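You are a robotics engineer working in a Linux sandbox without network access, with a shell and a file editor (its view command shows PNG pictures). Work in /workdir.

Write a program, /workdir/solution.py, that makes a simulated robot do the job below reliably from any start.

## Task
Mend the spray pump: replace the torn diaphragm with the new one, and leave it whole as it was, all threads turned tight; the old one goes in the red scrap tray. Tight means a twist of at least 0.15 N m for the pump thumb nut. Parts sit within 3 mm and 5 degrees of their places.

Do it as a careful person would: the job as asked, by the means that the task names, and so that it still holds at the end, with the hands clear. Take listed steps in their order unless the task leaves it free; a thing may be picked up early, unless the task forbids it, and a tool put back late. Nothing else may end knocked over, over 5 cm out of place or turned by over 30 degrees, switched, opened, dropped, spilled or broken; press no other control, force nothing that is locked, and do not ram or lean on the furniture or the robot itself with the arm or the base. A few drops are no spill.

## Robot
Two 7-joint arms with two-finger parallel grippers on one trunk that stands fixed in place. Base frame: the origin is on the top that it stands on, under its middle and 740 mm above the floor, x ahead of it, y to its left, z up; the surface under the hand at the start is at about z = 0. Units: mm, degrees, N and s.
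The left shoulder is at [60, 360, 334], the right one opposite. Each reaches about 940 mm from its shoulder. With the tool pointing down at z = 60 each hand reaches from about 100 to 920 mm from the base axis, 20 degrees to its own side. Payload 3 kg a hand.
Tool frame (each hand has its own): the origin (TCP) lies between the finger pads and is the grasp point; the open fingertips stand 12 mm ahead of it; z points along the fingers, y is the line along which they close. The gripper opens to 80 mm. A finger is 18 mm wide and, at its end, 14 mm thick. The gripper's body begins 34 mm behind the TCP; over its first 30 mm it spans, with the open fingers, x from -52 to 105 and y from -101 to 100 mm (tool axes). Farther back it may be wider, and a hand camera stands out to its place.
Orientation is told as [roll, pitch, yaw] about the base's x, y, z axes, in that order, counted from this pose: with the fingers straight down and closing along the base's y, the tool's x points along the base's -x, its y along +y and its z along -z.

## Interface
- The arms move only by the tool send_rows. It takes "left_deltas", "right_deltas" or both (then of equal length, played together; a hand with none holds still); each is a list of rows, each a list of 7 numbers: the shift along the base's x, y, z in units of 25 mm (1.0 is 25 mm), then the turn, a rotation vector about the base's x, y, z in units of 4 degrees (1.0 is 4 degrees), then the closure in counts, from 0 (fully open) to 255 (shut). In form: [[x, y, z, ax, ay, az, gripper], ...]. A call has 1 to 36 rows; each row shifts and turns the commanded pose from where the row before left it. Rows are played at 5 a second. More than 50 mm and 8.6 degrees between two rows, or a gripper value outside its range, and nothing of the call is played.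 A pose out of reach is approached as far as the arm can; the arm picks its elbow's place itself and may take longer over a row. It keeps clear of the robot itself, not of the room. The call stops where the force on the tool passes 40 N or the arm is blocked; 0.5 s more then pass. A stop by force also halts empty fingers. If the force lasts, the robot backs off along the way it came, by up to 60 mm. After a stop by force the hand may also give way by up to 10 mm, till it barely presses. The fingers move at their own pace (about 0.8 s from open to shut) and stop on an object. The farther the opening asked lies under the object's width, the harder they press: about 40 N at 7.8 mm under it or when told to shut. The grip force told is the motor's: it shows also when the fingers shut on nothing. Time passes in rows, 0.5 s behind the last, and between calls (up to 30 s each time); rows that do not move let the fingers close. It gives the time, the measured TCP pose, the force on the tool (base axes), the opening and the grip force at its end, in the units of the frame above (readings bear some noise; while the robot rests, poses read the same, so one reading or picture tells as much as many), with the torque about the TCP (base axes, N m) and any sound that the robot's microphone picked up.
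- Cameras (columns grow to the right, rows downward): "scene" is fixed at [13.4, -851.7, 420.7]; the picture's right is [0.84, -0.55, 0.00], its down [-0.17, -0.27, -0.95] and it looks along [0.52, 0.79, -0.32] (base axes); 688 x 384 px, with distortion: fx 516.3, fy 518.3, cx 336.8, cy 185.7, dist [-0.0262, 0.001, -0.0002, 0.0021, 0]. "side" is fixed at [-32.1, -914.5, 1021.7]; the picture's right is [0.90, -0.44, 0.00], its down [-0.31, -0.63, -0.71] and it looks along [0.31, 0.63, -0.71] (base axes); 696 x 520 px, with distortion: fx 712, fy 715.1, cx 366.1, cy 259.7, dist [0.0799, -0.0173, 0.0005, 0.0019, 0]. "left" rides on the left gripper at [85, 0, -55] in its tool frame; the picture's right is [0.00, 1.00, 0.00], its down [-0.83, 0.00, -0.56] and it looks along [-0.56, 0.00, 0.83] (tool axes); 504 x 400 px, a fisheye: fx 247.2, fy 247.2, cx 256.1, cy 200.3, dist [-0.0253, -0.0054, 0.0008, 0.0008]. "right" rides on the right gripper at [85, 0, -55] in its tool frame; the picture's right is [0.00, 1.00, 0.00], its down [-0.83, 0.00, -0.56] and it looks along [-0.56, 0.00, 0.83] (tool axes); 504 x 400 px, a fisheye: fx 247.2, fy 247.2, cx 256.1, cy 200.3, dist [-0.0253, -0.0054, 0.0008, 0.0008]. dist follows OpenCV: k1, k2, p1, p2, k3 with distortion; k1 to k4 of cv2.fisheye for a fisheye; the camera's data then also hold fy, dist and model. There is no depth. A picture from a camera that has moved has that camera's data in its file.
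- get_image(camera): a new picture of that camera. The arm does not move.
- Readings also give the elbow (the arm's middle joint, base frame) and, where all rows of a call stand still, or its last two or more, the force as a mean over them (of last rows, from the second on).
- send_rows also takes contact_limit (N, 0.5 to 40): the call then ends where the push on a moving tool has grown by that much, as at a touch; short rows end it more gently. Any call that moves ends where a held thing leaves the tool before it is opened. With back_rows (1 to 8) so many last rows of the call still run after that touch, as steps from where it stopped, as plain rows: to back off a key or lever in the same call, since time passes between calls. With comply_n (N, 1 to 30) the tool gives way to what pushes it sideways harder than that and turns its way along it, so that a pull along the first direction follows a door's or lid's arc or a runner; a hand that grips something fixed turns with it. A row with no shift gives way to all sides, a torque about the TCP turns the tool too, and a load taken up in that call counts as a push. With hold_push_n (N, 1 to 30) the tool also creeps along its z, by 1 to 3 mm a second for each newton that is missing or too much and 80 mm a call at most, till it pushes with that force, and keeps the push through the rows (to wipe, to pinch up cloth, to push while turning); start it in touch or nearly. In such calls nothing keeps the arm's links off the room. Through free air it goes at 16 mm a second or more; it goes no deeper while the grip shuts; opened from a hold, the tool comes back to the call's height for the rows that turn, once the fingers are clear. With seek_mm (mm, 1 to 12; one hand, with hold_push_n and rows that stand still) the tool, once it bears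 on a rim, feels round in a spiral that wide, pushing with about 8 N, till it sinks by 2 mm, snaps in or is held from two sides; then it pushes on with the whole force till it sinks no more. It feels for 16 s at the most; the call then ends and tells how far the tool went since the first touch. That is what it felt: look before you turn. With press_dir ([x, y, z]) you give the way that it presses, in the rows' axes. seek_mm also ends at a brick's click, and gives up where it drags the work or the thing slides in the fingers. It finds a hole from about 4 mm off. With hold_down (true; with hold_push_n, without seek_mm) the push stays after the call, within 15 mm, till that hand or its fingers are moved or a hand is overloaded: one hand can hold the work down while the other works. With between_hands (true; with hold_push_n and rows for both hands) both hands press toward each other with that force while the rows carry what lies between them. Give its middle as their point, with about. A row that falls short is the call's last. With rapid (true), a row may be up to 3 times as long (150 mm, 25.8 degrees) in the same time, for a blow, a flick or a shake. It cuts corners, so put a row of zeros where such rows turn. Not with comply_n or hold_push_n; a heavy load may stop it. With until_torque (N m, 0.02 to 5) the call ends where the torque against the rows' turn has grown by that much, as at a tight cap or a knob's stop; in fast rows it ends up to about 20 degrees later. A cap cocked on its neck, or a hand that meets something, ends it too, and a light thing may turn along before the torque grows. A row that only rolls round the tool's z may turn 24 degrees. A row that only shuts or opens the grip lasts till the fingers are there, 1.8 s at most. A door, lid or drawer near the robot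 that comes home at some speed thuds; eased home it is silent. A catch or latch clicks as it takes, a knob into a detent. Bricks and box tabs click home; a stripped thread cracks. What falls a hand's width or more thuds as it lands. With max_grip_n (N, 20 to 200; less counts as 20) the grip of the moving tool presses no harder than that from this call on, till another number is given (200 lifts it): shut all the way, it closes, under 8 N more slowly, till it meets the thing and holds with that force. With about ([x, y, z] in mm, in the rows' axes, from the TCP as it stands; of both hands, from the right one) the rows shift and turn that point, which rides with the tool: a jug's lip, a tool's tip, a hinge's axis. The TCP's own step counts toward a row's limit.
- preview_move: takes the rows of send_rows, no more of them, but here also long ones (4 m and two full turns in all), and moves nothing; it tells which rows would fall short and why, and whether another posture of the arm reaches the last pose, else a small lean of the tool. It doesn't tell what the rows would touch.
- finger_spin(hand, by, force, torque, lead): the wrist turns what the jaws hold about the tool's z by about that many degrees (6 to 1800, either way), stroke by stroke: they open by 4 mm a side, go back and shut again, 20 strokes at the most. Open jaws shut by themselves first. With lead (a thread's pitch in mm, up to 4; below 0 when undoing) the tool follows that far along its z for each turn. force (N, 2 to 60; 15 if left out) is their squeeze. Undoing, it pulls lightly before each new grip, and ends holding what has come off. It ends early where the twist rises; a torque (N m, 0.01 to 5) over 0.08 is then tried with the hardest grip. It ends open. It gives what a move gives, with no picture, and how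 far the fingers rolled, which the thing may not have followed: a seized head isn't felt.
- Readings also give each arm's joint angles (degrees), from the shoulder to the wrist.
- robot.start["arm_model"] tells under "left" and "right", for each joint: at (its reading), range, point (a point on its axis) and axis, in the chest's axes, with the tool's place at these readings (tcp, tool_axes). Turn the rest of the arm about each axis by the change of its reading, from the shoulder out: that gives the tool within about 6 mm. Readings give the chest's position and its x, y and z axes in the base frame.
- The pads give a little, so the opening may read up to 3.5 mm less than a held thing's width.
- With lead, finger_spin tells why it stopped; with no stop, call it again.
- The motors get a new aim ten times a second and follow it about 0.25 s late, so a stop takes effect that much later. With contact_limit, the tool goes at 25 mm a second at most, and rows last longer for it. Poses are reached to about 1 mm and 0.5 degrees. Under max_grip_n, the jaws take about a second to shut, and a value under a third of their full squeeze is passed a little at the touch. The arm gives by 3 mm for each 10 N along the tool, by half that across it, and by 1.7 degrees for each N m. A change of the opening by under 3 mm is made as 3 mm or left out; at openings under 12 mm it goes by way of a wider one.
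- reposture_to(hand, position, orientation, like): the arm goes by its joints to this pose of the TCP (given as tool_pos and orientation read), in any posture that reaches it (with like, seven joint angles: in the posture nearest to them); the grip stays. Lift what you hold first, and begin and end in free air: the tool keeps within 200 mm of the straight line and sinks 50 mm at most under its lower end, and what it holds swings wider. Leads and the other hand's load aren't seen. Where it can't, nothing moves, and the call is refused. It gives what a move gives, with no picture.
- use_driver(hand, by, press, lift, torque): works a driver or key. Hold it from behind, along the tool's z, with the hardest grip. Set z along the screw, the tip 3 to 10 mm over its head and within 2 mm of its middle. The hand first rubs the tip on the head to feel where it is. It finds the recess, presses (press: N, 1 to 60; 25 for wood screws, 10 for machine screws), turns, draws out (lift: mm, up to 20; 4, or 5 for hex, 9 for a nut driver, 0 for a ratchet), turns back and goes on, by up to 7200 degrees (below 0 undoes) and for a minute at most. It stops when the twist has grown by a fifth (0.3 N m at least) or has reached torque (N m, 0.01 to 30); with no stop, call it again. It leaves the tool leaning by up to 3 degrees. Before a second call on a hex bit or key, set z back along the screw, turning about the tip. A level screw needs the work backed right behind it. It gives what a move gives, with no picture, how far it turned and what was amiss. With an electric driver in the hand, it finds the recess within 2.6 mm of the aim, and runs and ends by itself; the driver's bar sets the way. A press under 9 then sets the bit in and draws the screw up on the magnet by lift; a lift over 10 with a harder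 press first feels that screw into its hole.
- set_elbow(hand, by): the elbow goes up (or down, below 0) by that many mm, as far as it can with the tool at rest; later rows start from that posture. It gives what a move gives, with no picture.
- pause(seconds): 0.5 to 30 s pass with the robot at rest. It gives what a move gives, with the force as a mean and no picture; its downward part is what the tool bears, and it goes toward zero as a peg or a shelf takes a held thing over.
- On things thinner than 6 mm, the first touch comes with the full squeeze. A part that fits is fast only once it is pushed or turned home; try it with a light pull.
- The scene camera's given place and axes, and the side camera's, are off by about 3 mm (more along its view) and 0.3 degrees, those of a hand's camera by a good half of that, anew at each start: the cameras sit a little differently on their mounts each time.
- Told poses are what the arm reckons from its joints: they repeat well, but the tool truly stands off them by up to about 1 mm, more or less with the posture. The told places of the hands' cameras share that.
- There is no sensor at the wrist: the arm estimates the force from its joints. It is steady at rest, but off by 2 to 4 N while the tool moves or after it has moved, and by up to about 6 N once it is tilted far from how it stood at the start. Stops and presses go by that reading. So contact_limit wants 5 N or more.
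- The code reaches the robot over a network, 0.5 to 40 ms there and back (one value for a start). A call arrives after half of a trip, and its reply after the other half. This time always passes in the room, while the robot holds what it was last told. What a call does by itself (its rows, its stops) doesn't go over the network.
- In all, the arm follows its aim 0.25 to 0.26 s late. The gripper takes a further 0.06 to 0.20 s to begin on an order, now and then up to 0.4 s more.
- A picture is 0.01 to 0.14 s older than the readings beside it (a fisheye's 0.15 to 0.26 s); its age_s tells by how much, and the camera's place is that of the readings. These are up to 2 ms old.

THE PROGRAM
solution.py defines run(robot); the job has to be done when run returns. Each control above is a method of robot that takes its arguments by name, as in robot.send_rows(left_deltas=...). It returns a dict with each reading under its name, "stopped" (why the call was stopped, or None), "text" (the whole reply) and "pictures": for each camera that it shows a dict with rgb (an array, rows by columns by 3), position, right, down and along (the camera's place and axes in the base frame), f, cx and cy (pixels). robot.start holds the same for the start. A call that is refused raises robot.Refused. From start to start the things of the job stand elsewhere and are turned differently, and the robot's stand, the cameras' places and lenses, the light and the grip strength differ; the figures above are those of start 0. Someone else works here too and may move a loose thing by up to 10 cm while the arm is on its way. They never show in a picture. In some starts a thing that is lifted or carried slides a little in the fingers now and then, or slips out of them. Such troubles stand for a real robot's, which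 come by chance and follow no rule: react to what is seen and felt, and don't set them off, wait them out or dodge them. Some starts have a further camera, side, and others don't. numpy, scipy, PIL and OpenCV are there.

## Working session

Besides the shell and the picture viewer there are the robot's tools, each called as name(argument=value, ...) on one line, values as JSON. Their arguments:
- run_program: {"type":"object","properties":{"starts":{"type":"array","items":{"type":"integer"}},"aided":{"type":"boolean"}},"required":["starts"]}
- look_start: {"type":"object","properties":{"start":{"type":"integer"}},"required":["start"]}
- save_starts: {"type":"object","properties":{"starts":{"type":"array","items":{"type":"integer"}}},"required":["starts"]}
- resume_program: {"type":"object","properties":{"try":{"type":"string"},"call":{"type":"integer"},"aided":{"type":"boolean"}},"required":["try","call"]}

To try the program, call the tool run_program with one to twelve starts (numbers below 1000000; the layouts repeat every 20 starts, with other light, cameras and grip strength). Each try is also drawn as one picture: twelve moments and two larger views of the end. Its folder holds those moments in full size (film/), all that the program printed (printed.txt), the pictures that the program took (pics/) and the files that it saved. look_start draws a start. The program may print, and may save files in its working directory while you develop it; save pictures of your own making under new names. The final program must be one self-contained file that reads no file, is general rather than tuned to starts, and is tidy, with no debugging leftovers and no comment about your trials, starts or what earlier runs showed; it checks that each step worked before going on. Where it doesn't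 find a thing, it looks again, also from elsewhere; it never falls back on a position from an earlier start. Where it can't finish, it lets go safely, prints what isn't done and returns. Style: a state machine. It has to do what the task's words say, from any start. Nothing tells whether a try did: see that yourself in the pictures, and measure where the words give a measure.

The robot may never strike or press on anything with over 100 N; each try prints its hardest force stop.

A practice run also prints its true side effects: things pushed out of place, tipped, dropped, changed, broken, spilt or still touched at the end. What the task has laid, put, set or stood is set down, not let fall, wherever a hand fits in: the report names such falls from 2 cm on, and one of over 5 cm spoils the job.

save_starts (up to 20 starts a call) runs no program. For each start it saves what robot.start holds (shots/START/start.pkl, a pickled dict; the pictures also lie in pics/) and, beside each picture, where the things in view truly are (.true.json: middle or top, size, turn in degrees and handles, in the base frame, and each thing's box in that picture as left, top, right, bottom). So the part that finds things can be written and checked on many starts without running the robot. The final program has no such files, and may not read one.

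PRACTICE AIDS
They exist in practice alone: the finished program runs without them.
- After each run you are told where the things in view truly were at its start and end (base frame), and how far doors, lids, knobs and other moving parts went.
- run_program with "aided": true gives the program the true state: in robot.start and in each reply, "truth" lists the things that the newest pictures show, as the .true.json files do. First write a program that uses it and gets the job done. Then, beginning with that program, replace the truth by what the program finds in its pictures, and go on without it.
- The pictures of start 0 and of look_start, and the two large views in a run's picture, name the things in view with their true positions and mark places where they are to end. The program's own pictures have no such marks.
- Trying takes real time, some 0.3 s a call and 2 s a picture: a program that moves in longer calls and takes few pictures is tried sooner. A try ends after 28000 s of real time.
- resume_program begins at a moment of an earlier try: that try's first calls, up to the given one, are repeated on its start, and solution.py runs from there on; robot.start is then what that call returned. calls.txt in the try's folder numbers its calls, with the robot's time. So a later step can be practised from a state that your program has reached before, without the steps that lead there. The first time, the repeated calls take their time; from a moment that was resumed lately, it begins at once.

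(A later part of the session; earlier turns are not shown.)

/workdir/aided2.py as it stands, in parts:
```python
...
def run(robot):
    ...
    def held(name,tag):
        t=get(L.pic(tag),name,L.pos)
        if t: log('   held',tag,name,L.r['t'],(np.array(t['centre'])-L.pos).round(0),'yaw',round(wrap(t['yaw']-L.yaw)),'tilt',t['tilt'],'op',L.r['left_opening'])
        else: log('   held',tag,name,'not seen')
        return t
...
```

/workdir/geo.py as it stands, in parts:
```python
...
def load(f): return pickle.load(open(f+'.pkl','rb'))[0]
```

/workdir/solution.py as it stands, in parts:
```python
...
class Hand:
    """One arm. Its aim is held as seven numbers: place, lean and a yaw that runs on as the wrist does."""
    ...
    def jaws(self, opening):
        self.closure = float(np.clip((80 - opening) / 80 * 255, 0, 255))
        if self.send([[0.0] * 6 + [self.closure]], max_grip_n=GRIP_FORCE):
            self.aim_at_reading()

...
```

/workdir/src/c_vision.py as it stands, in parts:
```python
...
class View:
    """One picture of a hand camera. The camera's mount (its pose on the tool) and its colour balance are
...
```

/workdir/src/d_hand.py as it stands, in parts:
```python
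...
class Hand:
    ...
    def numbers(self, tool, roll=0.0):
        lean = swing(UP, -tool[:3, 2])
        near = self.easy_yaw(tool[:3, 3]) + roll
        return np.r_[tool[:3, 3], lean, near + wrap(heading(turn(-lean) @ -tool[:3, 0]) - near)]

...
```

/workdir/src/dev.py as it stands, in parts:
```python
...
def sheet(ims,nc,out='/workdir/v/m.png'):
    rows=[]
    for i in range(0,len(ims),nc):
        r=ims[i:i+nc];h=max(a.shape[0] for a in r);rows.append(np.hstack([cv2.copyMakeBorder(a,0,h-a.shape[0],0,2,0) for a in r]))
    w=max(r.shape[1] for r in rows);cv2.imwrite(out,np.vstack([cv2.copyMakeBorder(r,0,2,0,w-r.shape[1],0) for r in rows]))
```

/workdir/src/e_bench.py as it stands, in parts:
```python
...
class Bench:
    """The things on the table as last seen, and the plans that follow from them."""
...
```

View /workdir/runs/015_start0/film.png

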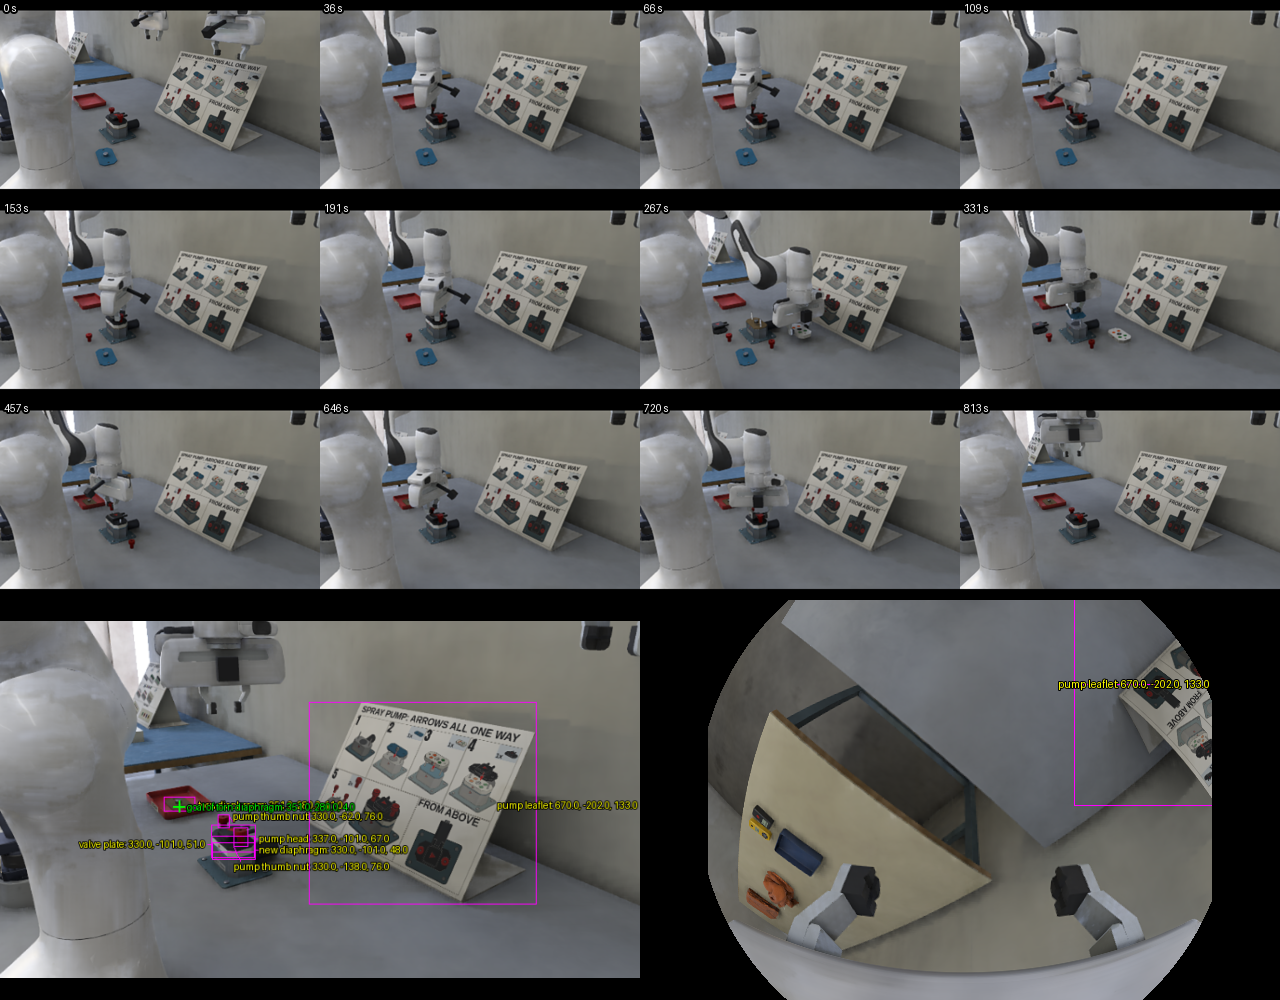

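```bash
cd /workdir/runs; grep -n "" 015_start1/log.txt | cut -c1-200 | sed -n 36,120p; tail -40 015_start0/calls.txt | cut -c1-150
```

```text
36:  246.8   #19 see_seated pump head True ag 0.81 pump [ 0.2  0.7 -0.3 -0.1  0.2  0. ]
37:  250.9   touch 9 False [ 330.1 -126.6   68.5] short 0.4 F [-0.4, -0.3, 2.5]
38:  254.1   touch 18 False [ 329.9 -126.3   92.7] short 0.6 F [1.0, -2.4, -0.9]
39:  255.1   #20 grasp True ag 0.81 [26.9  0.1 13.7] up [ -0.1   0.1 -57.3] yaw 0.2 op 53.6
40:  255.1   parking [218.5  -6.8  13.7  -0.1  -0.1   0.  -89.9]
41:  261.2   #21 grasp True ag 0.95 [26.3 -0.2 14.9] up [  4.9   1.6 -57.1] yaw -0.3 op 53.5
42:  261.2   parking [218.3  -7.1  19.3   0.2  -0.1   0.  -90.4]
43:  265.9   touch 6 True [218.1  -7.2  16.8] short 1.6 F [-0.6, -1.6, 1.7]
44:  269.8   touch 20 False [218.1  -7.1  77.3] short 0.6 F [-0.5, -0.5, 0.2]
45:  270.8   #22 see_unmoved pump head True ag 0.98 table [218.2  22.4  -1.6] yaw -89.6 tilt 0.2
46:  270.8 == set_aside valve plate pump
47:  275.2   #23 see_seated valve plate False ag 0.18 pump [-0.2 -1.6 -2.4  1.7  0.1  0.2]
48:  275.2 !! SETBACK it is not where it was
49:  275.2 == regroup valve plate pump
50:  277.4 == find valve plate lost
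51:  287.6   #26 see_unmoved thumb nut True ag 0.83 table [ 225.1 -100.1   -0.8] yaw -119.7 tilt 0.0
52:  287.6   #26 see_unmoved thumb nut True ag 0.92 table [ 360.5 -219.6   -0.9] yaw 147.6 tilt 0.0
53:  287.6   #26 see_seated valve plate False ag 0.19 lost [-0.3  0.1 -0.2  1.8  1.7 -0.1]
54:  287.6   #26 see_level valve plate False ag 0.32 lost [330.  -99.9  42.8] yaw -90.1 tilt 0.0
55:  287.6   #26 see_anyhow valve plate False ag 0.32 lost [330.  -99.9  42.8] yaw -90.1 tilt 0.0
56:  319.1   #32 see_seated valve plate False ag 0.31 lost [-1.2 -1.4 -3.7 -2.3  7.1  0.7]
57:  319.1   #32 see_level valve plate False ag 0.24 lost [330.  -99.9  42.8] yaw -90.1 tilt 0.0
58:  319.1   #32 see_anyhow valve plate False ag 0.24 lost [330.  -99.9  42.8] yaw -90.1 tilt 0.0
59:  319.1 !! SETBACK it is not to be seen
60:  319.1 == regroup valve plate lost
61:  323.5 == find valve plate lost
62:  334.7   #35 see_unmoved thumb nut True ag 0.83 table [ 225.3 -100.1   -0.8] yaw -121.2 tilt 0.0
63:  334.7   #35 see_unmoved thumb nut True ag 0.91 table [ 360.6 -219.8   -0.9] yaw 146.3 tilt 0.0
64:  334.7   #35 see_seated valve plate False ag 0.22 lost [-0.4  0.1  0.   1.1  2.4 -0.3]
65:  334.7   #35 see_level valve plate False ag 0.30 lost [330.  -99.9  42.8] yaw -90.1 tilt 0.0
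66:  334.7   #35 see_anyhow valve plate False ag 0.30 lost [330.  -99.9  42.8] yaw -90.1 tilt 0.0
67:  366.5   #41 see_seated valve plate False ag 0.31 lost [-1.4 -1.6 -4.  -1.8  7.3  1.3]
68:  366.5   #41 see_level valve plate False ag 0.31 lost [330.  -99.9  42.8] yaw -90.1 tilt 0.0
69:  366.5   #41 see_anyhow valve plate False ag 0.31 lost [330.  -99.9  42.8] yaw -90.1 tilt 0.0
70:  366.5 !! SETBACK it is not to be seen
71:  366.5 == regroup valve plate lost
72:  370.8 == find valve plate lost
73:  382.4   #44 see_unmoved thumb nut True ag 0.82 table [ 225.  -100.    -0.9] yaw -120.6 tilt 0.0
74:  382.4   #44 see_unmoved thumb nut True ag 0.92 table [ 360.4 -219.6   -1.1] yaw 145.7 tilt 0.0
75:  382.4   #44 see_seated valve plate False ag 0.22 lost [-0.4  0.2 -0.7  1.8  2.3 -0.3]
76:  382.4   #44 see_anyhow valve plate True ag 0.42 astray [  45.5 -292.2   41.2] yaw -158.1 tilt 97.8
77:  413.9   #50 see_seated valve plate False ag 0.30 lost [-1.3 -1.7 -3.1 -3.   6.9  0.5]
78:  413.9   #50 see_level valve plate False ag 0.29 lost [  45.5 -292.2   41.2] yaw -158.1 tilt 97.8
79:  413.9   #50 see_anyhow valve plate False ag 0.29 lost [  45.5 -292.2   41.2] yaw -158.1 tilt 97.8
80:  413.9 !! SETBACK it is not to be seen
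81:  413.9 == regroup valve plate lost
82:  418.2 == find valve plate lost
83:  446.4   #56 see_seated valve plate False ag 0.30 lost [-2.1 -1.7 -2.2 -2.6  7.4  0.3]
84:  446.4   #56 see_level valve plate False ag 0.35 lost [  45.5 -292.2   41.2] yaw -158.1 tilt 97.8
85:  446.4   #56 see_anyhow valve plate False ag 0.35 lost [  45.5 -292.2   41.2] yaw -158.1 tilt 97.8
86:  446.4 !! SETBACK it is not to be seen
87:  446.4 == regroup valve plate lost
88:  450.4 == find valve plate lost
89:  477.8   #62 see_seated valve plate False ag 0.32 lost [-1.6 -2.1 -2.9 -3.1  6.5  1.1]
90:  477.8   #62 see_anyhow valve plate True ag 0.35 astray [  1.8 300.5  53.4] yaw 49.5 tilt 113.2
91:  490.0   #64 see_seated valve plate False ag 0.90 lost [ 0.6  0.2  3.5 -0.5  3.  -0.2]
92:  490.0   #64 see_level valve plate False ag 0.35 lost [  1.8 300.5  53.4] yaw 49.5 tilt 113.2
93:  490.0   #64 see_anyhow valve plate False ag 0.35 lost [  1.8 300.5  53.4] yaw 49.5 tilt 113.2
94:  519.6   #70 see_seated valve plate False ag 0.32 lost [-1.2 -1.5 -3.9 -1.5  7.2  0.3]
95:  519.6   #70 see_anyhow valve plate True ag 0.06 astray [ -4.1 302.5  55.5] yaw 69.1 tilt 116.6
96:  536.7   #75 see_seated valve plate False ag 0.94 lost [ 0.7  0.   2.7 -0.5  3.1 -0.2]
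97:  536.7   #75 see_level valve plate False ag 0.26 lost [ -4.1 302.5  55.5] yaw 69.1 tilt 116.6
98:  536.7   #75 see_anyhow valve plate False ag 0.26 lost [ -4.1 302.5  55.5] yaw 69.1 tilt 116.6
99:  542.7   !! stop out of reach [-51.6 113.6 218.8]
100:  542.7 !! SETBACK the arm stopped: out of reach
101:  542.7 == regroup valve plate lost
102:  543.4 == find valve plate lost
103:  555.0   #78 see_seated valve plate False ag 0.00 lost [0. 0. 0. 0. 0. 0.]
104:  555.0   #78 see_anyhow valve plate True ag 0.32 astray [-64.9 291.9  47.1] yaw -39.1 tilt 103.4
105:  555.0 == set_aside valve plate astray
106:  555.0   any_grip None
107:  555.0 !! SETBACK there is no way to take hold of it
108:  555.0 == regroup valve plate astray
109:  558.1 == find valve plate lost
110:  572.0   #81 see_seated valve plate False ag 0.00 lost [0. 0. 0. 0. 0. 0.]
111:  572.0   #81 see_level valve plate False ag 0.22 lost [-64.9 291.9  47.1] yaw -39.1 tilt 103.4
112:  572.0   #81 see_anyhow valve plate False ag 0.22 lost [-64.9 291.9  47.1] yaw -39.1 tilt 103.4
113:  576.1   !! stop out of reach [-144.3  180.7  175.4]
114:  576.1 !! SETBACK the arm stopped: out of reach
115:  576.1 == regroup valve plate lost
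116:  576.8 == find valve plate lost
117:  591.1   #84 see_seated valve plate False ag 0.00 lost [0. 0. 0. 0. 0. 0.]
118:  591.1   #84 see_level valve plate False ag 0.22 lost [-64.9 291.9  47.1] yaw -39.1 tilt 103.4
119:  591.1   #84 see_anyhow valve plate False ag 0.22 lost [-64.9 291.9  47.1] yaw -39.1 tilt 103.4
120:  594.9   !! stop out of reach [-143.1  179.8  176.3]
500 738.4 s pause
501 738.4 s get_image
502 739.2 s send_rows
503 740.3 s send_rows
504 741.0 s send_rows
505 742.0 s pause
506 742.1 s get_image
507 744.7 s send_rows
508 759.5 s finger_spin
509 760.2 s send_rows
510 760.9 s send_rows
511 775.4 s finger_spin
512 776.1 s send_rows
513 776.8 s send_rows
514 777.9 s send_rows
515 778.9 s pause
516 779.0 s get_image
517 779.8 s send_rows
518 780.9 s send_rows
519 781.6 s send_rows
520 782.6 s pause
521 782.7 s get_image
522 785.3 s send_rows
523 797.3 s finger_spin
524 798.0 s send_rows
525 798.8 s send_rows
526 799.9 s send_rows
527 800.9 s pause
528 800.9 s get_image
529 801.0 s preview_move
530 801.1 s preview_move
531 804.6 s send_rows
532 805.4 s send_rows
533 806.4 s pause
534 806.4 s get_image
535 807.9 s send_rows
536 809.0 s pause
537 809.0 s get_image
538 812.6 s send_rows
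539 813.3 s send_rows
```

View /workdir/runs/015_start1/film.png

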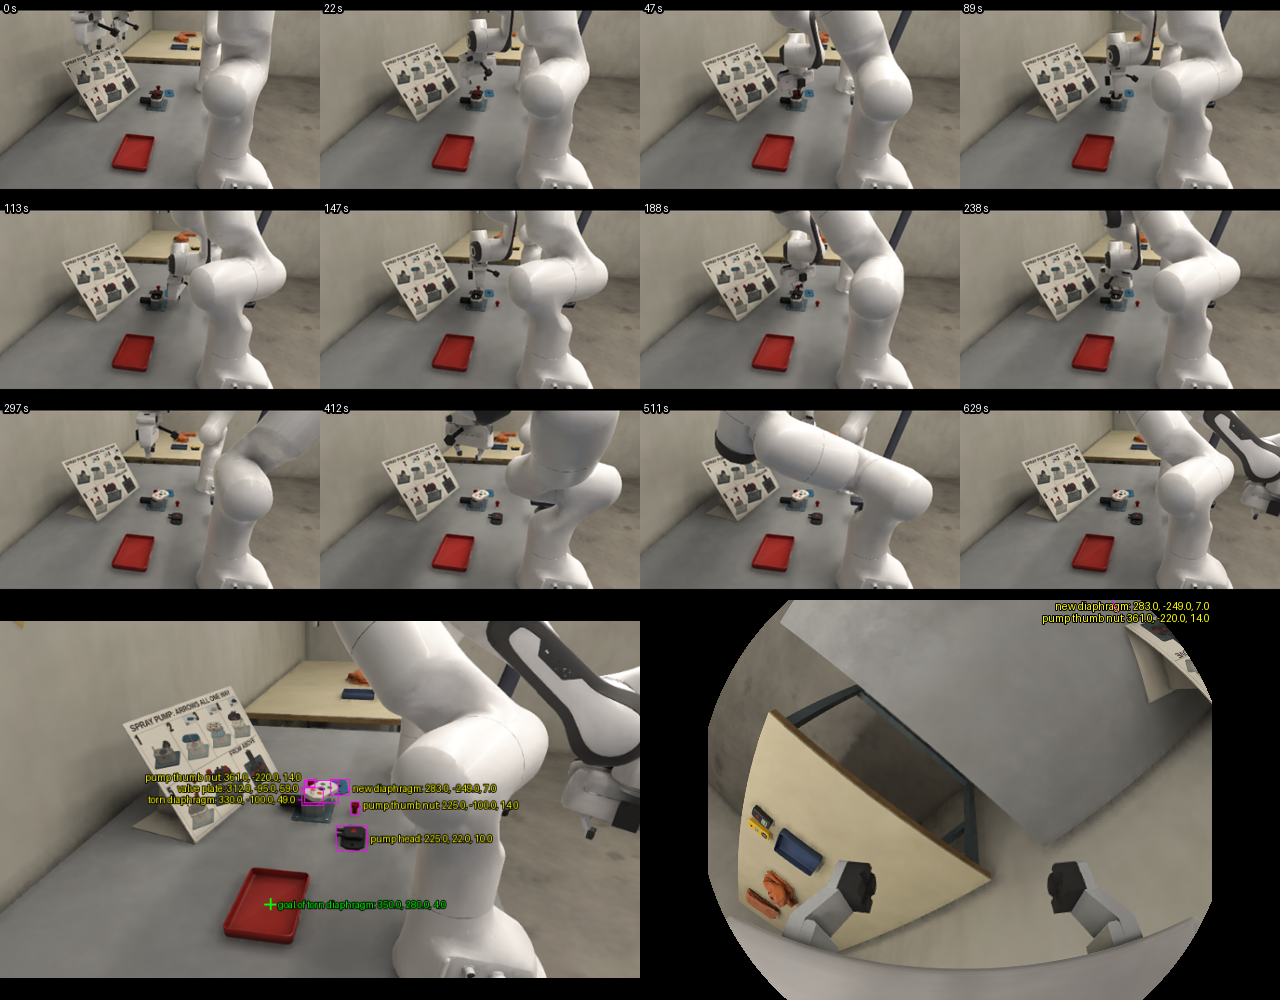

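```bash
cd /workdir/runs; cut -c1-200 015_start1/log.txt | sed -n 1,36p; cd /workdir/src; cat >> dev.py <<'EOF'
def loadd(run,n):
    f=glob.glob('/workdir/runs/%s/%03d_*.pkl'%(run,n))[0];d=pickle.load(open(f,'rb'))
    v=View(d['pic'],d['tool'],d['opening'],d['balance'],d['mount']);v.name=os.path.basename(f)[:-4];v.d=d;return v
def raw(v,scale=1.0,box=None):
    im=(255*(np.clip(v.rgb,0,255)/255)**0.7).astype(np.uint8)[...,::-1]
    if box: im=im[box[1]:box[3],box[0]:box[2]]
    im=cv2.resize(im,None,fx=scale,fy=scale,interpolation=cv2.INTER_CUBIC);cv2.putText(im,v.name,(3,14),0,0.5,(0,255,255));return im
class FakeHand(Hand):
    def __init__(self,tool):
        self.name,self.side='left',1;self.shoulder=np.array([60.,360,334]);self.reading={'left_opening':80.};self.closure=0;self.aim=self.numbers(tool)
    def reaches(self,tools): return True
def bench_of(v):
    d=v.d;b=Bench(FakeHand(v.tool));b.pump,b.tray,b.leaflet=d['pump'],d['tray'],d['leaflet']
    for p,(pl,T) in zip(b.parts,d['parts']): p.place,p.pose=pl,T
    b.grasp=d['grasp'];b.held=None if d['held'] is None else b.parts[d['held']];return b
EOF
cat > show.py <<'EOF'
import sys
from dev import *
run=sys.argv[1];sc=float(os.environ.get('S',1));box=eval(os.environ.get('B','None'))
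sheet([raw(loadd(run,int(n)),sc,box) for n in sys.argv[2:]],int(os.environ.get('C',3)))
EOF
B="(100,60,420,340)" S=1.3 python3 show.py 015_start1 19 20 23 24 25 26
```

```text
    8.1 == survey  
   13.6   #2 see_level new diaphragm True ag 0.96 table [ 281.  -248.3   -0.5] yaw 99.7 tilt 0.0
   13.6   pump [327.8 -99.9  -1.1] yaw -90.0 tilt 0.4 tray [348.2 281.8  -0.4] yaw 90.2 tilt 0.6 leaf [ 615.3 -119.7   -0.7] yaw -103.3 tilt 0.5
   13.6 == calibrate  
   32.3   pump [330.  -99.9  -2.2] yaw -90.1 tilt 0.0 ag 0.93 mount [ 86.2   0.8 -52.8]
   32.3 == unscrew thumb nut pump
   37.4   #8 see_seated thumb nut True ag 0.92 pump [ 0.3 -0.  -0.2  0.5 -0.2 -0.2]
   40.1   touch 9 False [330.4 -62.5  89.1] short 0.7 F [-0.3, -0.1, 3.7]
  105.8   touch 7 False [330.2 -61.7  99.4] short 0.3 F [0.0, -0.7, -0.6]
  106.6   touch 18 False [330.  -61.7 104.3] short 0.2 F [-0.3, -0.9, -0.1]
  107.6   #9 grasp True ag 0.78 [ 0.1  0.1 24.5] up [  0.3  -0.  -57.3] yaw 108.1 op 20.8
  107.6   parking [ 225.2 -100.    24.5    0.     0.3   -0.   -12. ]
  113.2   #10 grasp True ag 0.82 [-0.4  0.1 24.7] up [  0.6   0.  -57.3] yaw 108.3 op 20.8
  113.2   parking [ 224.9 -100.    24.7    0.1    0.6   -0.   -11.8]
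  117.8   touch 6 False [ 224.8 -100.2   22.7] short 2.0 F [-1.4, 1.4, 5.3]
  122.1   touch 20 False [ 225.4 -100.2   80.9] short 0.2 F [0.6, 0.5, 1.3]
  123.1   #11 see_unmoved thumb nut True ag 0.88 table [223.5 -99.8  -0.3] yaw -117.1 tilt 0.0
  123.1 == unscrew thumb nut pump
  132.7   #12 see_seated thumb nut True ag 0.80 pump [-0.2 -0.1 -0.1  0.1 -0.2  0. ]
  135.3   touch 9 False [ 330.1 -138.3   89.3] short 0.4 F [-1.5, -0.5, 3.0]
  200.8   touch 7 False [ 330.  -138.    99.9] short 0.6 F [-0.9, -0.5, 0.3]
  201.5   touch 18 False [ 329.9 -137.7  104.5] short 0.3 F [-1.0, -1.0, -0.3]
  202.6   #13 grasp True ag 0.80 [ 0.4  0.1 24.6] up [  0.1  -0.3 -57.3] yaw 103.2 op 20.9
  202.6   parking [420.4  -9.8  24.6  -0.3   0.1   0.   13.1]
  208.9   #14 grasp True ag 0.84 [ 0.   0.  24.7] up [  0.5  -0.2 -57.3] yaw 102.4 op 20.9
  208.9   parking [ 360.  -220.2   24.7    0.6   -0.     0.  -107.7]
  217.1   #15 grasp True ag 0.85 [-0.1  0.  24.9] up [  0.4  -0.1 -57.3] yaw 101.9 op 20.9
  217.1   parking [420.1  -9.9  24.9  -0.2   0.4   0.   11.7]
  225.4   #16 grasp True ag 0.83 [ 0.1  0.  24.7] up [  0.5  -0.1 -57.3] yaw 101.2 op 20.9
  225.4   parking [ 359.9 -220.2   24.7    0.5   -0.     0.  -108.9]
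  233.5   #17 grasp True ag 0.88 [ 0.   0.  24.8] up [  0.4  -0.1 -57.3] yaw 100.8 op 20.9
  237.7   touch 6 True [ 360.4 -220.4   22.9] short 2.2 F [-0.6, 0.2, 2.7]
  241.8   touch 20 False [ 359.6 -220.5   83.2] short 0.5 F [0.8, 0.0, 0.9]
  242.8   #18 see_unmoved thumb nut True ag 0.91 table [ 361.  -219.2   -0.3] yaw 150.3 tilt 0.0
  242.8 == set_aside pump head pump
  246.8   #19 see_seated pump head True ag 0.81 pump [ 0.2  0.7 -0.3 -0.1  0.2  0. ]
```

View /workdir/v/m.png

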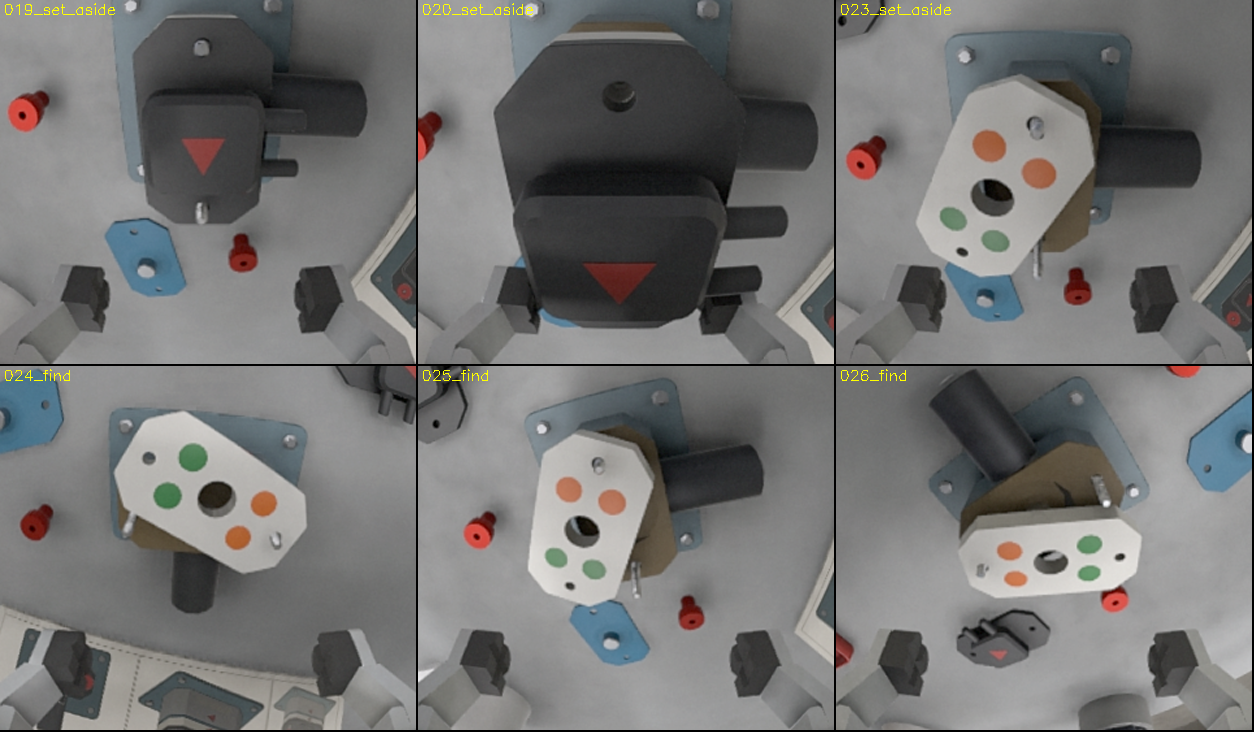

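```bash
cd /workdir/src; cat > x_exp1.txt <<'EOF'
def run(robot):
    np.set_printoptions(precision=2, suppress=True)
    hand = Hand(robot, 'left'); hand.closure=153
    def nuts():
        r=robot.get_image(camera='left')
        return [(t['middle'], t.get('turned', t.get('turn'))) for t in r['truth'] if 'nut' in t['name']]
    r=robot.get_image(camera='left'); print([t for t in r['truth'] if 'nut' in t['name']])
    def rd(tag):
        r=hand.reading=robot.pause(seconds=0.5); print(tag, r['left_tool_pos'], r['left_orientation'], 'F',r['left_ft_force'],'T', r['left_ft_torque'], r['left_opening'], r['left_grip_force'], nuts())
    rd('open')
    hand.jaws(0); rd('shut')
    for k in range(14):
        robot.send_rows(left_deltas=[[0,0,0,0,0,-0.75,255]]*2)
        rd('%d'%(6*k+6))
    hand.jaws(32); rd('open')
EOF
cat a_*.py b_*.py c_*.py d_*.py x_exp1.txt > ../solution.py
```

```text
(no output)
```

resume_program(try="015_start0", call=522, aided=true)

```text
start 0: the program crashed; ended at 786 s after 3 calls; force stops 0; side effects: none; picture: runs/016_start0/film.png
truly, at the start (base frame, mm): new diaphragm middle [237.0, -223.0, 7.0], turned -100.0 degrees; valve plate middle [330.0, -100.0, 51.0], turned -90.0 degrees; pump head middle [336.0, -100.0, 67.0], turned -90.0 degrees; pump thumb nut middle [330.0, -62.0, 76.0], turned -90.0 degrees; pump thumb nut middle [330.0, -138.0, 76.0], turned -90.0 degrees; torn diaphragm middle [330.0, -100.0, 48.0], turned -90.0 degrees; red scrap tray top [350.0, 280.0, 4.0], turned -90.0 degrees; pump leaflet middle [670.0, -202.0, 133.0], turned -87.0 degrees
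truly, at the end (base frame, mm): new diaphragm middle [330.0, -101.0, 48.0], turned -90.0 degrees; valve plate middle [330.0, -101.0, 51.0], turned -90.0 degrees; pump head middle [337.0, -101.0, 67.0], turned -90.0 degrees; pump thumb nut middle [330.0, -62.0, 76.0], turned -131.0 degrees; pump thumb nut middle [330.0, -138.0, 76.0], turned -58.0 degrees; torn diaphragm middle [351.0, 280.0, 11.0], turned -90.0 degrees; red scrap tray top [351.0, 280.0, 4.0], turned -90.0 degrees; pump leaflet middle [670.0, -202.0, 133.0], turned -87.0 degrees; scrap tray middle [351.0, 280.0, 11.0], turned -90.0 degrees
[{'name': 'pump thumb nut', 'centre': [330.0, -62.0, 76.0], 'size': [22.0, 22.0, 27.0], 'yaw': -131.0, 'tilt': 0, 'foot_top_z': [63.0, 90.0]}, {'name': 'pump thumb nut', 'centre': [330.0, -138.0, 76.0], 'size': [22.0, 22.0, 27.0], 'yaw': -58.0, 'tilt': 0, 'foot_top_z': [63.0, 90.0]}]
Traceback (most recent call last):
  File "solution.py", line 818, in run
    rd('open')
    ~~^^^^^^^^
  File "solution.py", line 817, in rd
    r=hand.reading=robot.pause(seconds=0.5); print(tag, r['left_tool_pos'], r['left_orientation'], 'F',r['left_ft_force'],'T', r['left_ft_torque'], r['left_opening'], r['left_grip_force'], nuts())
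                                                                                                                                                                                             ~~~~^^
  File "solution.py", line 814, in nuts
    return [(t['middle'], t.get('turned', t.get('turn'))) for t in r['truth'] if 'nut' in t['name']]
             ~^^^^^^^^^^
KeyError: 'middle'
```

```bash
cd /workdir/src; sed -i "s/return \[(t\['middle'\], t.get('turned', t.get('turn'))) for/return [(t['yaw'],t['tilt']) for/" x_exp1.txt; grep -n "def nuts" -A3 x_exp1.txt; cat a_*.py b_*.py c_*.py d_*.py x_exp1.txt > ../solution.py
```

```text
4:    def nuts():
5-        r=robot.get_image(camera='left')
6-        return [(t['yaw'],t['tilt']) for t in r['truth'] if 'nut' in t['name']]
7-    r=robot.get_image(camera='left'); print([t for t in r['truth'] if 'nut' in t['name']])
```

resume_program(try="015_start0", call=522, aided=true)

```text
start 0: the program ran to its end; ended at 818 s after 51 calls; force stops 0; side effects: none; picture: runs/017_start0/film.png
truly, at the start (base frame, mm): new diaphragm middle [237.0, -223.0, 7.0], turned -100.0 degrees; valve plate middle [330.0, -100.0, 51.0], turned -90.0 degrees; pump head middle [336.0, -100.0, 67.0], turned -90.0 degrees; pump thumb nut middle [330.0, -62.0, 76.0], turned -90.0 degrees; pump thumb nut middle [330.0, -138.0, 76.0], turned -90.0 degrees; torn diaphragm middle [330.0, -100.0, 48.0], turned -90.0 degrees; red scrap tray top [350.0, 280.0, 4.0], turned -90.0 degrees; pump leaflet middle [670.0, -202.0, 133.0], turned -87.0 degrees
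truly, at the end (base frame, mm): new diaphragm middle [330.0, -101.0, 48.0], turned -90.0 degrees; valve plate middle [330.0, -101.0, 51.0], turned -90.0 degrees; pump head middle [337.0, -101.0, 67.0], turned -90.0 degrees; pump thumb nut middle [330.0, -62.0, 76.0], turned -131.0 degrees; pump thumb nut middle [330.0, -138.0, 76.0], turned -74.0 degrees; torn diaphragm middle [351.0, 280.0, 11.0], turned -90.0 degrees; red scrap tray top [351.0, 280.0, 4.0], turned -90.0 degrees; pump leaflet middle [670.0, -202.0, 133.0], turned -87.0 degrees; scrap tray middle [351.0, 280.0, 11.0], turned -90.0 degrees
[{'name': 'pump thumb nut', 'centre': [330.0, -62.0, 76.0], 'size': [22.0, 22.0, 27.0], 'yaw': -131.0, 'tilt': 0, 'foot_top_z': [63.0, 90.0]}, {'name': 'pump thumb nut', 'centre': [330.0, -138.0, 76.0], 'size': [22.0, 22.0, 27.0], 'yaw': -58.0, 'tilt': 0, 'foot_top_z': [63.0, 90.0]}]
open [330.0, -138.3, 92.8] [-0.1, -0.2, 13.3] F [0.6, -1.7, -0.3] T [0.09, 0.05, 0.13] 32.9 0.0 [(-131.0, 0), (-58.0, 0)]
shut [329.9, -138.1, 92.7] [-0.1, -0.2, 13.1] F [-0.7, 1.7, 1.5] T [0.06, 0.0, -0.04] 19.8 40.4 [(-131.0, 0), (-58.0, 0)]
6 [330.6, -138.1, 92.9] [0.0, -0.2, 7.6] F [1.4, -0.4, -1.2] T [-0.12, 0.07, 0.29] 19.8 39.5 [(-131.0, 0), (-58.0, 0)]
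12 [330.5, -138.2, 92.8] [0.0, -0.2, 1.8] F [-1.3, -2.2, -0.4] T [-0.09, -0.19, 0.28] 19.8 39.3 [(-131.0, 0), (-63.0, 0)]
18 [330.5, -138.2, 92.8] [0.0, -0.2, -4.1] F [-1.8, -1.5, 0.1] T [0.24, -0.27, 0.32] 19.8 39.9 [(-131.0, 0), (-69.0, 0)]
24 [330.9, -138.4, 92.8] [0.0, -0.2, -10.1] F [0.6, -3.0, -1.0] T [-0.02, -0.18, 0.1] 20.1 40.2 [(-131.0, 0), (-72.0, 0)]
30 [330.1, -138.2, 92.8] [0.1, 0.0, -16.2] F [-0.3, -1.4, 0.1] T [0.37, -0.16, 0.33] 20.5 39.8 [(-131.0, 0), (-72.0, 0)]
36 [330.3, -138.3, 92.7] [0.1, 0.0, -22.3] F [-1.7, -0.1, 1.5] T [0.36, -0.27, 0.31] 21.1 39.2 [(-131.0, 0), (-73.0, 0)]
42 [330.5, -138.5, 92.7] [0.1, -0.1, -28.5] F [0.6, -3.4, -0.3] T [0.07, -0.23, -0.03] 21.1 39.9 [(-131.0, 0), (-73.0, 0)]
48 [330.3, -138.4, 92.7] [0.1, 0.0, -34.7] F [-0.4, -1.6, 0.4] T [-0.04, -0.21, -0.09] 20.8 39.9 [(-131.0, 0), (-73.0, 0)]
54 [330.4, -138.6, 92.6] [0.1, -0.1, -40.9] F [-0.6, -3.1, 0.8] T [0.23, -0.32, -0.11] 20.5 40.2 [(-131.0, 0), (-73.0, 0)]
60 [330.4, -138.6, 92.6] [0.1, -0.1, -46.9] F [-1.9, -0.1, 2.2] T [0.14, -0.15, 0.06] 19.8 40.6 [(-131.0, 0), (-72.0, 0)]
66 [330.2, -138.7, 92.2] [0.0, -0.2, -52.3] F [-0.7, -1.4, 0.4] T [0.25, -0.02, 0.21] 19.8 39.4 [(-131.0, 0), (-73.0, 0)]
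72 [330.2, -138.8, 92.2] [0.0, -0.2, -58.3] F [-0.8, -3.0, 0.0] T [0.24, -0.06, 0.36] 20.1 39.9 [(-131.0, 0), (-74.0, 0)]
78 [330.1, -138.9, 92.2] [0.0, -0.2, -64.5] F [-0.3, -0.6, -0.5] T [0.02, 0.0, 0.27] 20.8 39.8 [(-131.0, 0), (-74.0, 0)]
84 [330.1, -139.0, 92.2] [0.0, -0.2, -70.4] F [-0.7, -0.3, 0.6] T [0.11, 0.11, 0.11] 21.1 39.7 [(-131.0, 0), (-74.0, 0)]
open [330.1, -139.0, 92.2] [0.0, -0.2, -70.9] F [-0.2, -1.2, -0.7] T [0.17, -0.07, 0.03] 31.9 0.2 [(-131.0, 0), (-74.0, 0)]
```

```bash
cd /workdir/src; cat > x_exp1.txt <<'EOF'
def run(robot):
    np.set_printoptions(precision=2, suppress=True)
    hand = Hand(robot, 'left'); hand.closure=153
    def nuts():
        r=robot.get_image(camera='left')
        return [t['yaw'] for t in r['truth'] if 'nut' in t['name']][1]
    def rd(tag):
        r=hand.reading=robot.pause(seconds=0.5); print(tag, r['left_orientation'][2], 'T', r['left_ft_torque'][2], r['left_opening'], r['left_grip_force'], nuts())
    rd('open')
    for k in range(3):
        robot.send_rows(left_deltas=[[0,0,0,0,0,-0.75,153]]*2); rd('air-')
    for k in range(3):
        robot.send_rows(left_deltas=[[0,0,0,0,0,0.75,153]]*2); rd('air+')
    hand.jaws(0); rd('shut')
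    for k in range(9):
        robot.send_rows(left_deltas=[[0,0,0,0,0,1.25,255]]*2)
        rd('undo')
    for k in range(24):
        robot.send_rows(left_deltas=[[0,0,0,0,0,-0.75,255]]*2)
        rd('do')
    hand.jaws(32); rd('open')
EOF
cat a_*.py b_*.py c_*.py d_*.py x_exp1.txt > ../solution.py
```

```text
(no output)
```

resume_program(try="015_start0", call=522, aided=true)

```text
start 0: the program ran to its end; ended at 867 s after 125 calls; force stops 0; side effects: none; picture: runs/018_start0/film.png
truly, at the start (base frame, mm): new diaphragm middle [237.0, -223.0, 7.0], turned -100.0 degrees; valve plate middle [330.0, -100.0, 51.0], turned -90.0 degrees; pump head middle [336.0, -100.0, 67.0], turned -90.0 degrees; pump thumb nut middle [330.0, -62.0, 76.0], turned -90.0 degrees; pump thumb nut middle [330.0, -138.0, 76.0], turned -90.0 degrees; torn diaphragm middle [330.0, -100.0, 48.0], turned -90.0 degrees; red scrap tray top [350.0, 280.0, 4.0], turned -90.0 degrees; pump leaflet middle [670.0, -202.0, 133.0], turned -87.0 degrees
truly, at the end (base frame, mm): new diaphragm middle [330.0, -101.0, 48.0], turned -90.0 degrees; valve plate middle [330.0, -101.0, 51.0], turned -90.0 degrees; pump head middle [337.0, -101.0, 67.0], turned -90.0 degrees; pump thumb nut middle [330.0, -62.0, 76.0], turned -131.0 degrees; pump thumb nut middle [330.0, -138.0, 76.0], turned -72.0 degrees; torn diaphragm middle [351.0, 280.0, 11.0], turned -90.0 degrees; red scrap tray top [351.0, 280.0, 4.0], turned -90.0 degrees; pump leaflet middle [670.0, -202.0, 133.0], turned -87.0 degrees; scrap tray middle [351.0, 280.0, 11.0], turned -90.0 degrees
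open 13.3 T 0.13 32.9 0.2 -58.0
air- 7.3 T 0.03 32.9 0.1 -58.0
air- 1.5 T -0.03 32.9 0.0 -58.0
air- -4.7 T 0.04 32.9 0.1 -58.0
air+ 1.2 T -0.06 32.9 0.0 -58.0
air+ 7.4 T -0.09 32.9 0.0 -58.0
air+ 13.3 T 0.19 32.9 0.1 -58.0
shut 13.1 T 0.03 19.8 39.4 -58.0
undo 23.1 T -0.08 19.8 39.5 -48.0
undo 33.0 T -0.07 19.8 40.2 -38.0
undo 43.3 T 0.04 19.8 40.3 -27.0
undo 53.2 T 0.11 19.8 40.1 -17.0
undo 63.1 T 0.12 19.8 39.6 -7.0
undo 73.1 T 0.06 19.8 39.6 3.0
undo 83.4 T 0.09 19.8 39.7 14.0
undo 93.3 T 0.03 19.8 40.2 25.0
undo 95.8 T 0.03 19.8 39.9 27.0
do 90.0 T 0.07 19.8 40.0 22.0
do 84.0 T 0.03 19.8 39.9 16.0
do 77.7 T 0.06 19.8 40.3 9.0
do 71.9 T -0.03 19.8 40.0 4.0
do 66.0 T 0.12 19.8 40.1 -2.0
do 59.9 T 0.13 19.8 40.4 -8.0
do 53.9 T 0.05 19.8 40.1 -14.0
do 47.8 T -0.02 19.8 39.3 -20.0
do 42.0 T 0.08 19.8 39.8 -26.0
do 36.0 T 0.05 19.8 39.7 -32.0
do 30.1 T 0.15 19.8 40.1 -37.0
do 24.0 T 0.23 19.8 39.9 -43.0
do 18.1 T 0.16 19.8 39.8 -48.0
do 12.1 T 0.13 19.8 39.7 -54.0
do 6.2 T 0.33 19.8 40.5 -59.0
do 0.2 T 0.23 19.8 39.9 -65.0
do -5.6 T 0.13 19.8 40.1 -70.0
do -11.6 T 0.26 20.1 39.4 -71.0
do -18.0 T 0.29 20.8 40.0 -72.0
do -24.0 T 0.19 20.8 40.3 -72.0
do -30.2 T 0.15 20.8 40.1 -72.0
do -36.1 T -0.03 20.8 39.9 -72.0
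do -42.4 T -0.07 20.1 40.0 -72.0
do -48.1 T 0.04 19.8 39.9 -72.0
open -48.1 T 0.09 31.6 0.1 -72.0
```

```bash
cd /workdir/src; grep -n "max_grip" ../aided*.py | head; cat > x_exp1.txt <<'EOF'
def run(robot):
    np.set_printoptions(precision=2, suppress=True, linewidth=200)
    hand = Hand(robot, 'left'); hand.closure=153
    def nuts():
        r=robot.get_image(camera='left')
        return [t['yaw'] for t in r['truth'] if 'nut' in t['name']][1]
    r=robot.send_rows(left_deltas=[[0,0,0,0,0,0,255]]*2,max_grip_n=200); r=robot.pause(seconds=1);print('grip',r['left_grip_force'],r['left_opening'],nuts())
    rows=[]
    for cyc in range(6):
        robot.send_rows(left_deltas=[[0,0,0,0,0,2,255]]*(7 if cyc==0 else 8))
        a=nuts();T=[]
        for k in range(16):
            r=robot.send_rows(left_deltas=[[0,0,0,0,0,-1,255]]); T.append(r['left_ft_torque'][2])
        rows.append(T);print(a,nuts(),np.array(T))
    print('mean',np.mean(rows,0))
    for k in range(20):
        r=robot.send_rows(left_deltas=[[0,0,0,0,0,-1,255]]); print(r['left_ft_torque'][2],r['left_opening'],r['left_grip_force'],nuts(),r.get('sound'),end=' | ')
    print(list(r.keys()))
    hand.jaws(32)
EOF
cat a_*.py b_*.py c_*.py d_*.py x_exp1.txt > ../solution.py
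```

```text
../aided1.py:87:                L.jaws(0,max_grip_n=40);L.move([*S,92.0],az+75)
../aided1.py:108:            L.jaws(0,max_grip_n=40);L.show('grip '+name);held(name,tag+'_grip')
../aided1.py:126:            L.move([*g,up[name]],step=6,contact_limit=8);L.jaws(0,max_grip_n=40);L.show('grip '+name);need(name,tag+'_grip')
../aided1.py:136:            g=t['centre'][:2];L.move([*g,60]);L.move([*g,24],step=6,contact_limit=8);L.jaws(0,max_grip_n=30);L.show('grip nut')
../aided1.py:140:                L.jaws(0,max_grip_n=30)
../aided2.py:89:                L.jaws(0,max_grip_n=40);L.move([*S,92.0],az+75)
../aided2.py:110:            L.jaws(0,max_grip_n=40);L.show('grip '+name);held(name,tag+'_grip')
../aided2.py:128:            L.move([*g,up[name]],step=6,contact_limit=8);L.jaws(0,max_grip_n=40);L.show('grip '+name);need(name,tag+'_grip')
../aided2.py:138:            g=t['centre'][:2];L.move([*g,60]);L.move([*g,24],step=6,contact_limit=8);L.jaws(0,max_grip_n=40);L.show('grip nut')
../aided2.py:142:                L.jaws(0,max_grip_n=40)
```

resume_program(try="015_start0", call=522, aided=true)

```text
start 0: the program ran to its end; ended at 886 s after 158 calls; force stops 0; side effects: none; picture: runs/019_start0/film.png
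truly, at the start (base frame, mm): new diaphragm middle [237.0, -223.0, 7.0], turned -100.0 degrees; valve plate middle [330.0, -100.0, 51.0], turned -90.0 degrees; pump head middle [336.0, -100.0, 67.0], turned -90.0 degrees; pump thumb nut middle [330.0, -62.0, 76.0], turned -90.0 degrees; pump thumb nut middle [330.0, -138.0, 76.0], turned -90.0 degrees; torn diaphragm middle [330.0, -100.0, 48.0], turned -90.0 degrees; red scrap tray top [350.0, 280.0, 4.0], turned -90.0 degrees; pump leaflet middle [670.0, -202.0, 133.0], turned -87.0 degrees
truly, at the end (base frame, mm): new diaphragm middle [330.0, -101.0, 48.0], turned -90.0 degrees; valve plate middle [330.0, -101.0, 51.0], turned -90.0 degrees; pump head middle [337.0, -101.0, 67.0], turned -90.0 degrees; pump thumb nut middle [330.0, -62.0, 76.0], turned -131.0 degrees; pump thumb nut middle [330.0, -138.0, 76.0], turned -74.0 degrees; torn diaphragm middle [351.0, 280.0, 11.0], turned -90.0 degrees; red scrap tray top [351.0, 280.0, 4.0], turned -90.0 degrees; pump leaflet middle [670.0, -202.0, 133.0], turned -87.0 degrees; scrap tray middle [351.0, 280.0, 11.0], turned -90.0 degrees
grip 39.8 19.8 -58.0
-1.0 -59.0 [0.13 0.11 0.11 0.14 0.25 0.27 0.19 0.18 0.17 0.35 0.37 0.31 0.33 0.26 0.36 0.53]
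1.0 -59.0 [ 0.03 -0.02  0.    0.17  0.22  0.16  0.1   0.05  0.04  0.25  0.17  0.24  0.3   0.41  0.42  0.46]
1.0 -59.0 [0.01 0.09 0.06 0.11 0.19 0.   0.09 0.16 0.25 0.28 0.16 0.22 0.49 0.48 0.39 0.46]
1.0 -60.0 [-0.03  0.03  0.1   0.1   0.09  0.17  0.23  0.19  0.19  0.26  0.24  0.38  0.26  0.34  0.18  0.18]
1.0 -59.0 [0.16 0.16 0.14 0.1  0.13 0.18 0.18 0.23 0.16 0.22 0.19 0.38 0.27 0.43 0.39 0.31]
1.0 -59.0 [0.08 0.07 0.09 0.2  0.22 0.25 0.18 0.28 0.31 0.12 0.27 0.21 0.35 0.39 0.22 0.44]
mean [0.06 0.07 0.08 0.14 0.18 0.17 0.16 0.18 0.19 0.25 0.23 0.29 0.33 0.39 0.33 0.4 ]
0.41 19.8 40.2 -63.0 None | 0.63 19.8 40.2 -67.0 None | 0.53 19.8 40.2 -70.0 None | 0.41 20.1 39.9 -72.0 None | 0.47 20.5 40.0 -72.0 None | 0.37 20.8 40.6 -72.0 None | 0.21 21.1 39.7 -72.0 None | 0.28 21.1 40.7 -73.0 None | 0.19 21.1 39.3 -73.0 None | 0.15 20.8 40.3 -73.0 None | 0.2 20.8 39.9 -73.0 None | 0.17 20.1 40.5 -73.0 None | -0.07 19.8 39.8 -73.0 None | 0.31 19.8 40.4 -73.0 None | 0.62 19.8 40.0 -73.0 None | 0.51 20.1 39.9 -73.0 None | 0.4 20.5 40.3 -74.0 None | 0.37 20.8 40.2 -74.0 None | 0.46 21.1 40.2 -74.0 None | 0.18 21.1 40.0 -74.0 None | ['stopped', 'text', 't', 'left_tool_pos', 'left_orientation', 'left_ft_force', 'left_ft_torque', 'left_opening', 'left_grip_force', 'left_joint angles', 'left_elbow', 'right_tool_pos', 'right_orientation', 'right_ft_force', 'right_ft_torque', 'right_opening', 'right_grip_force', 'right_joint angles', 'right_elbow', "left joints allow a turn about the tool's z of", 'chest position', 'chest axes', 'truth', 'pictures']
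```

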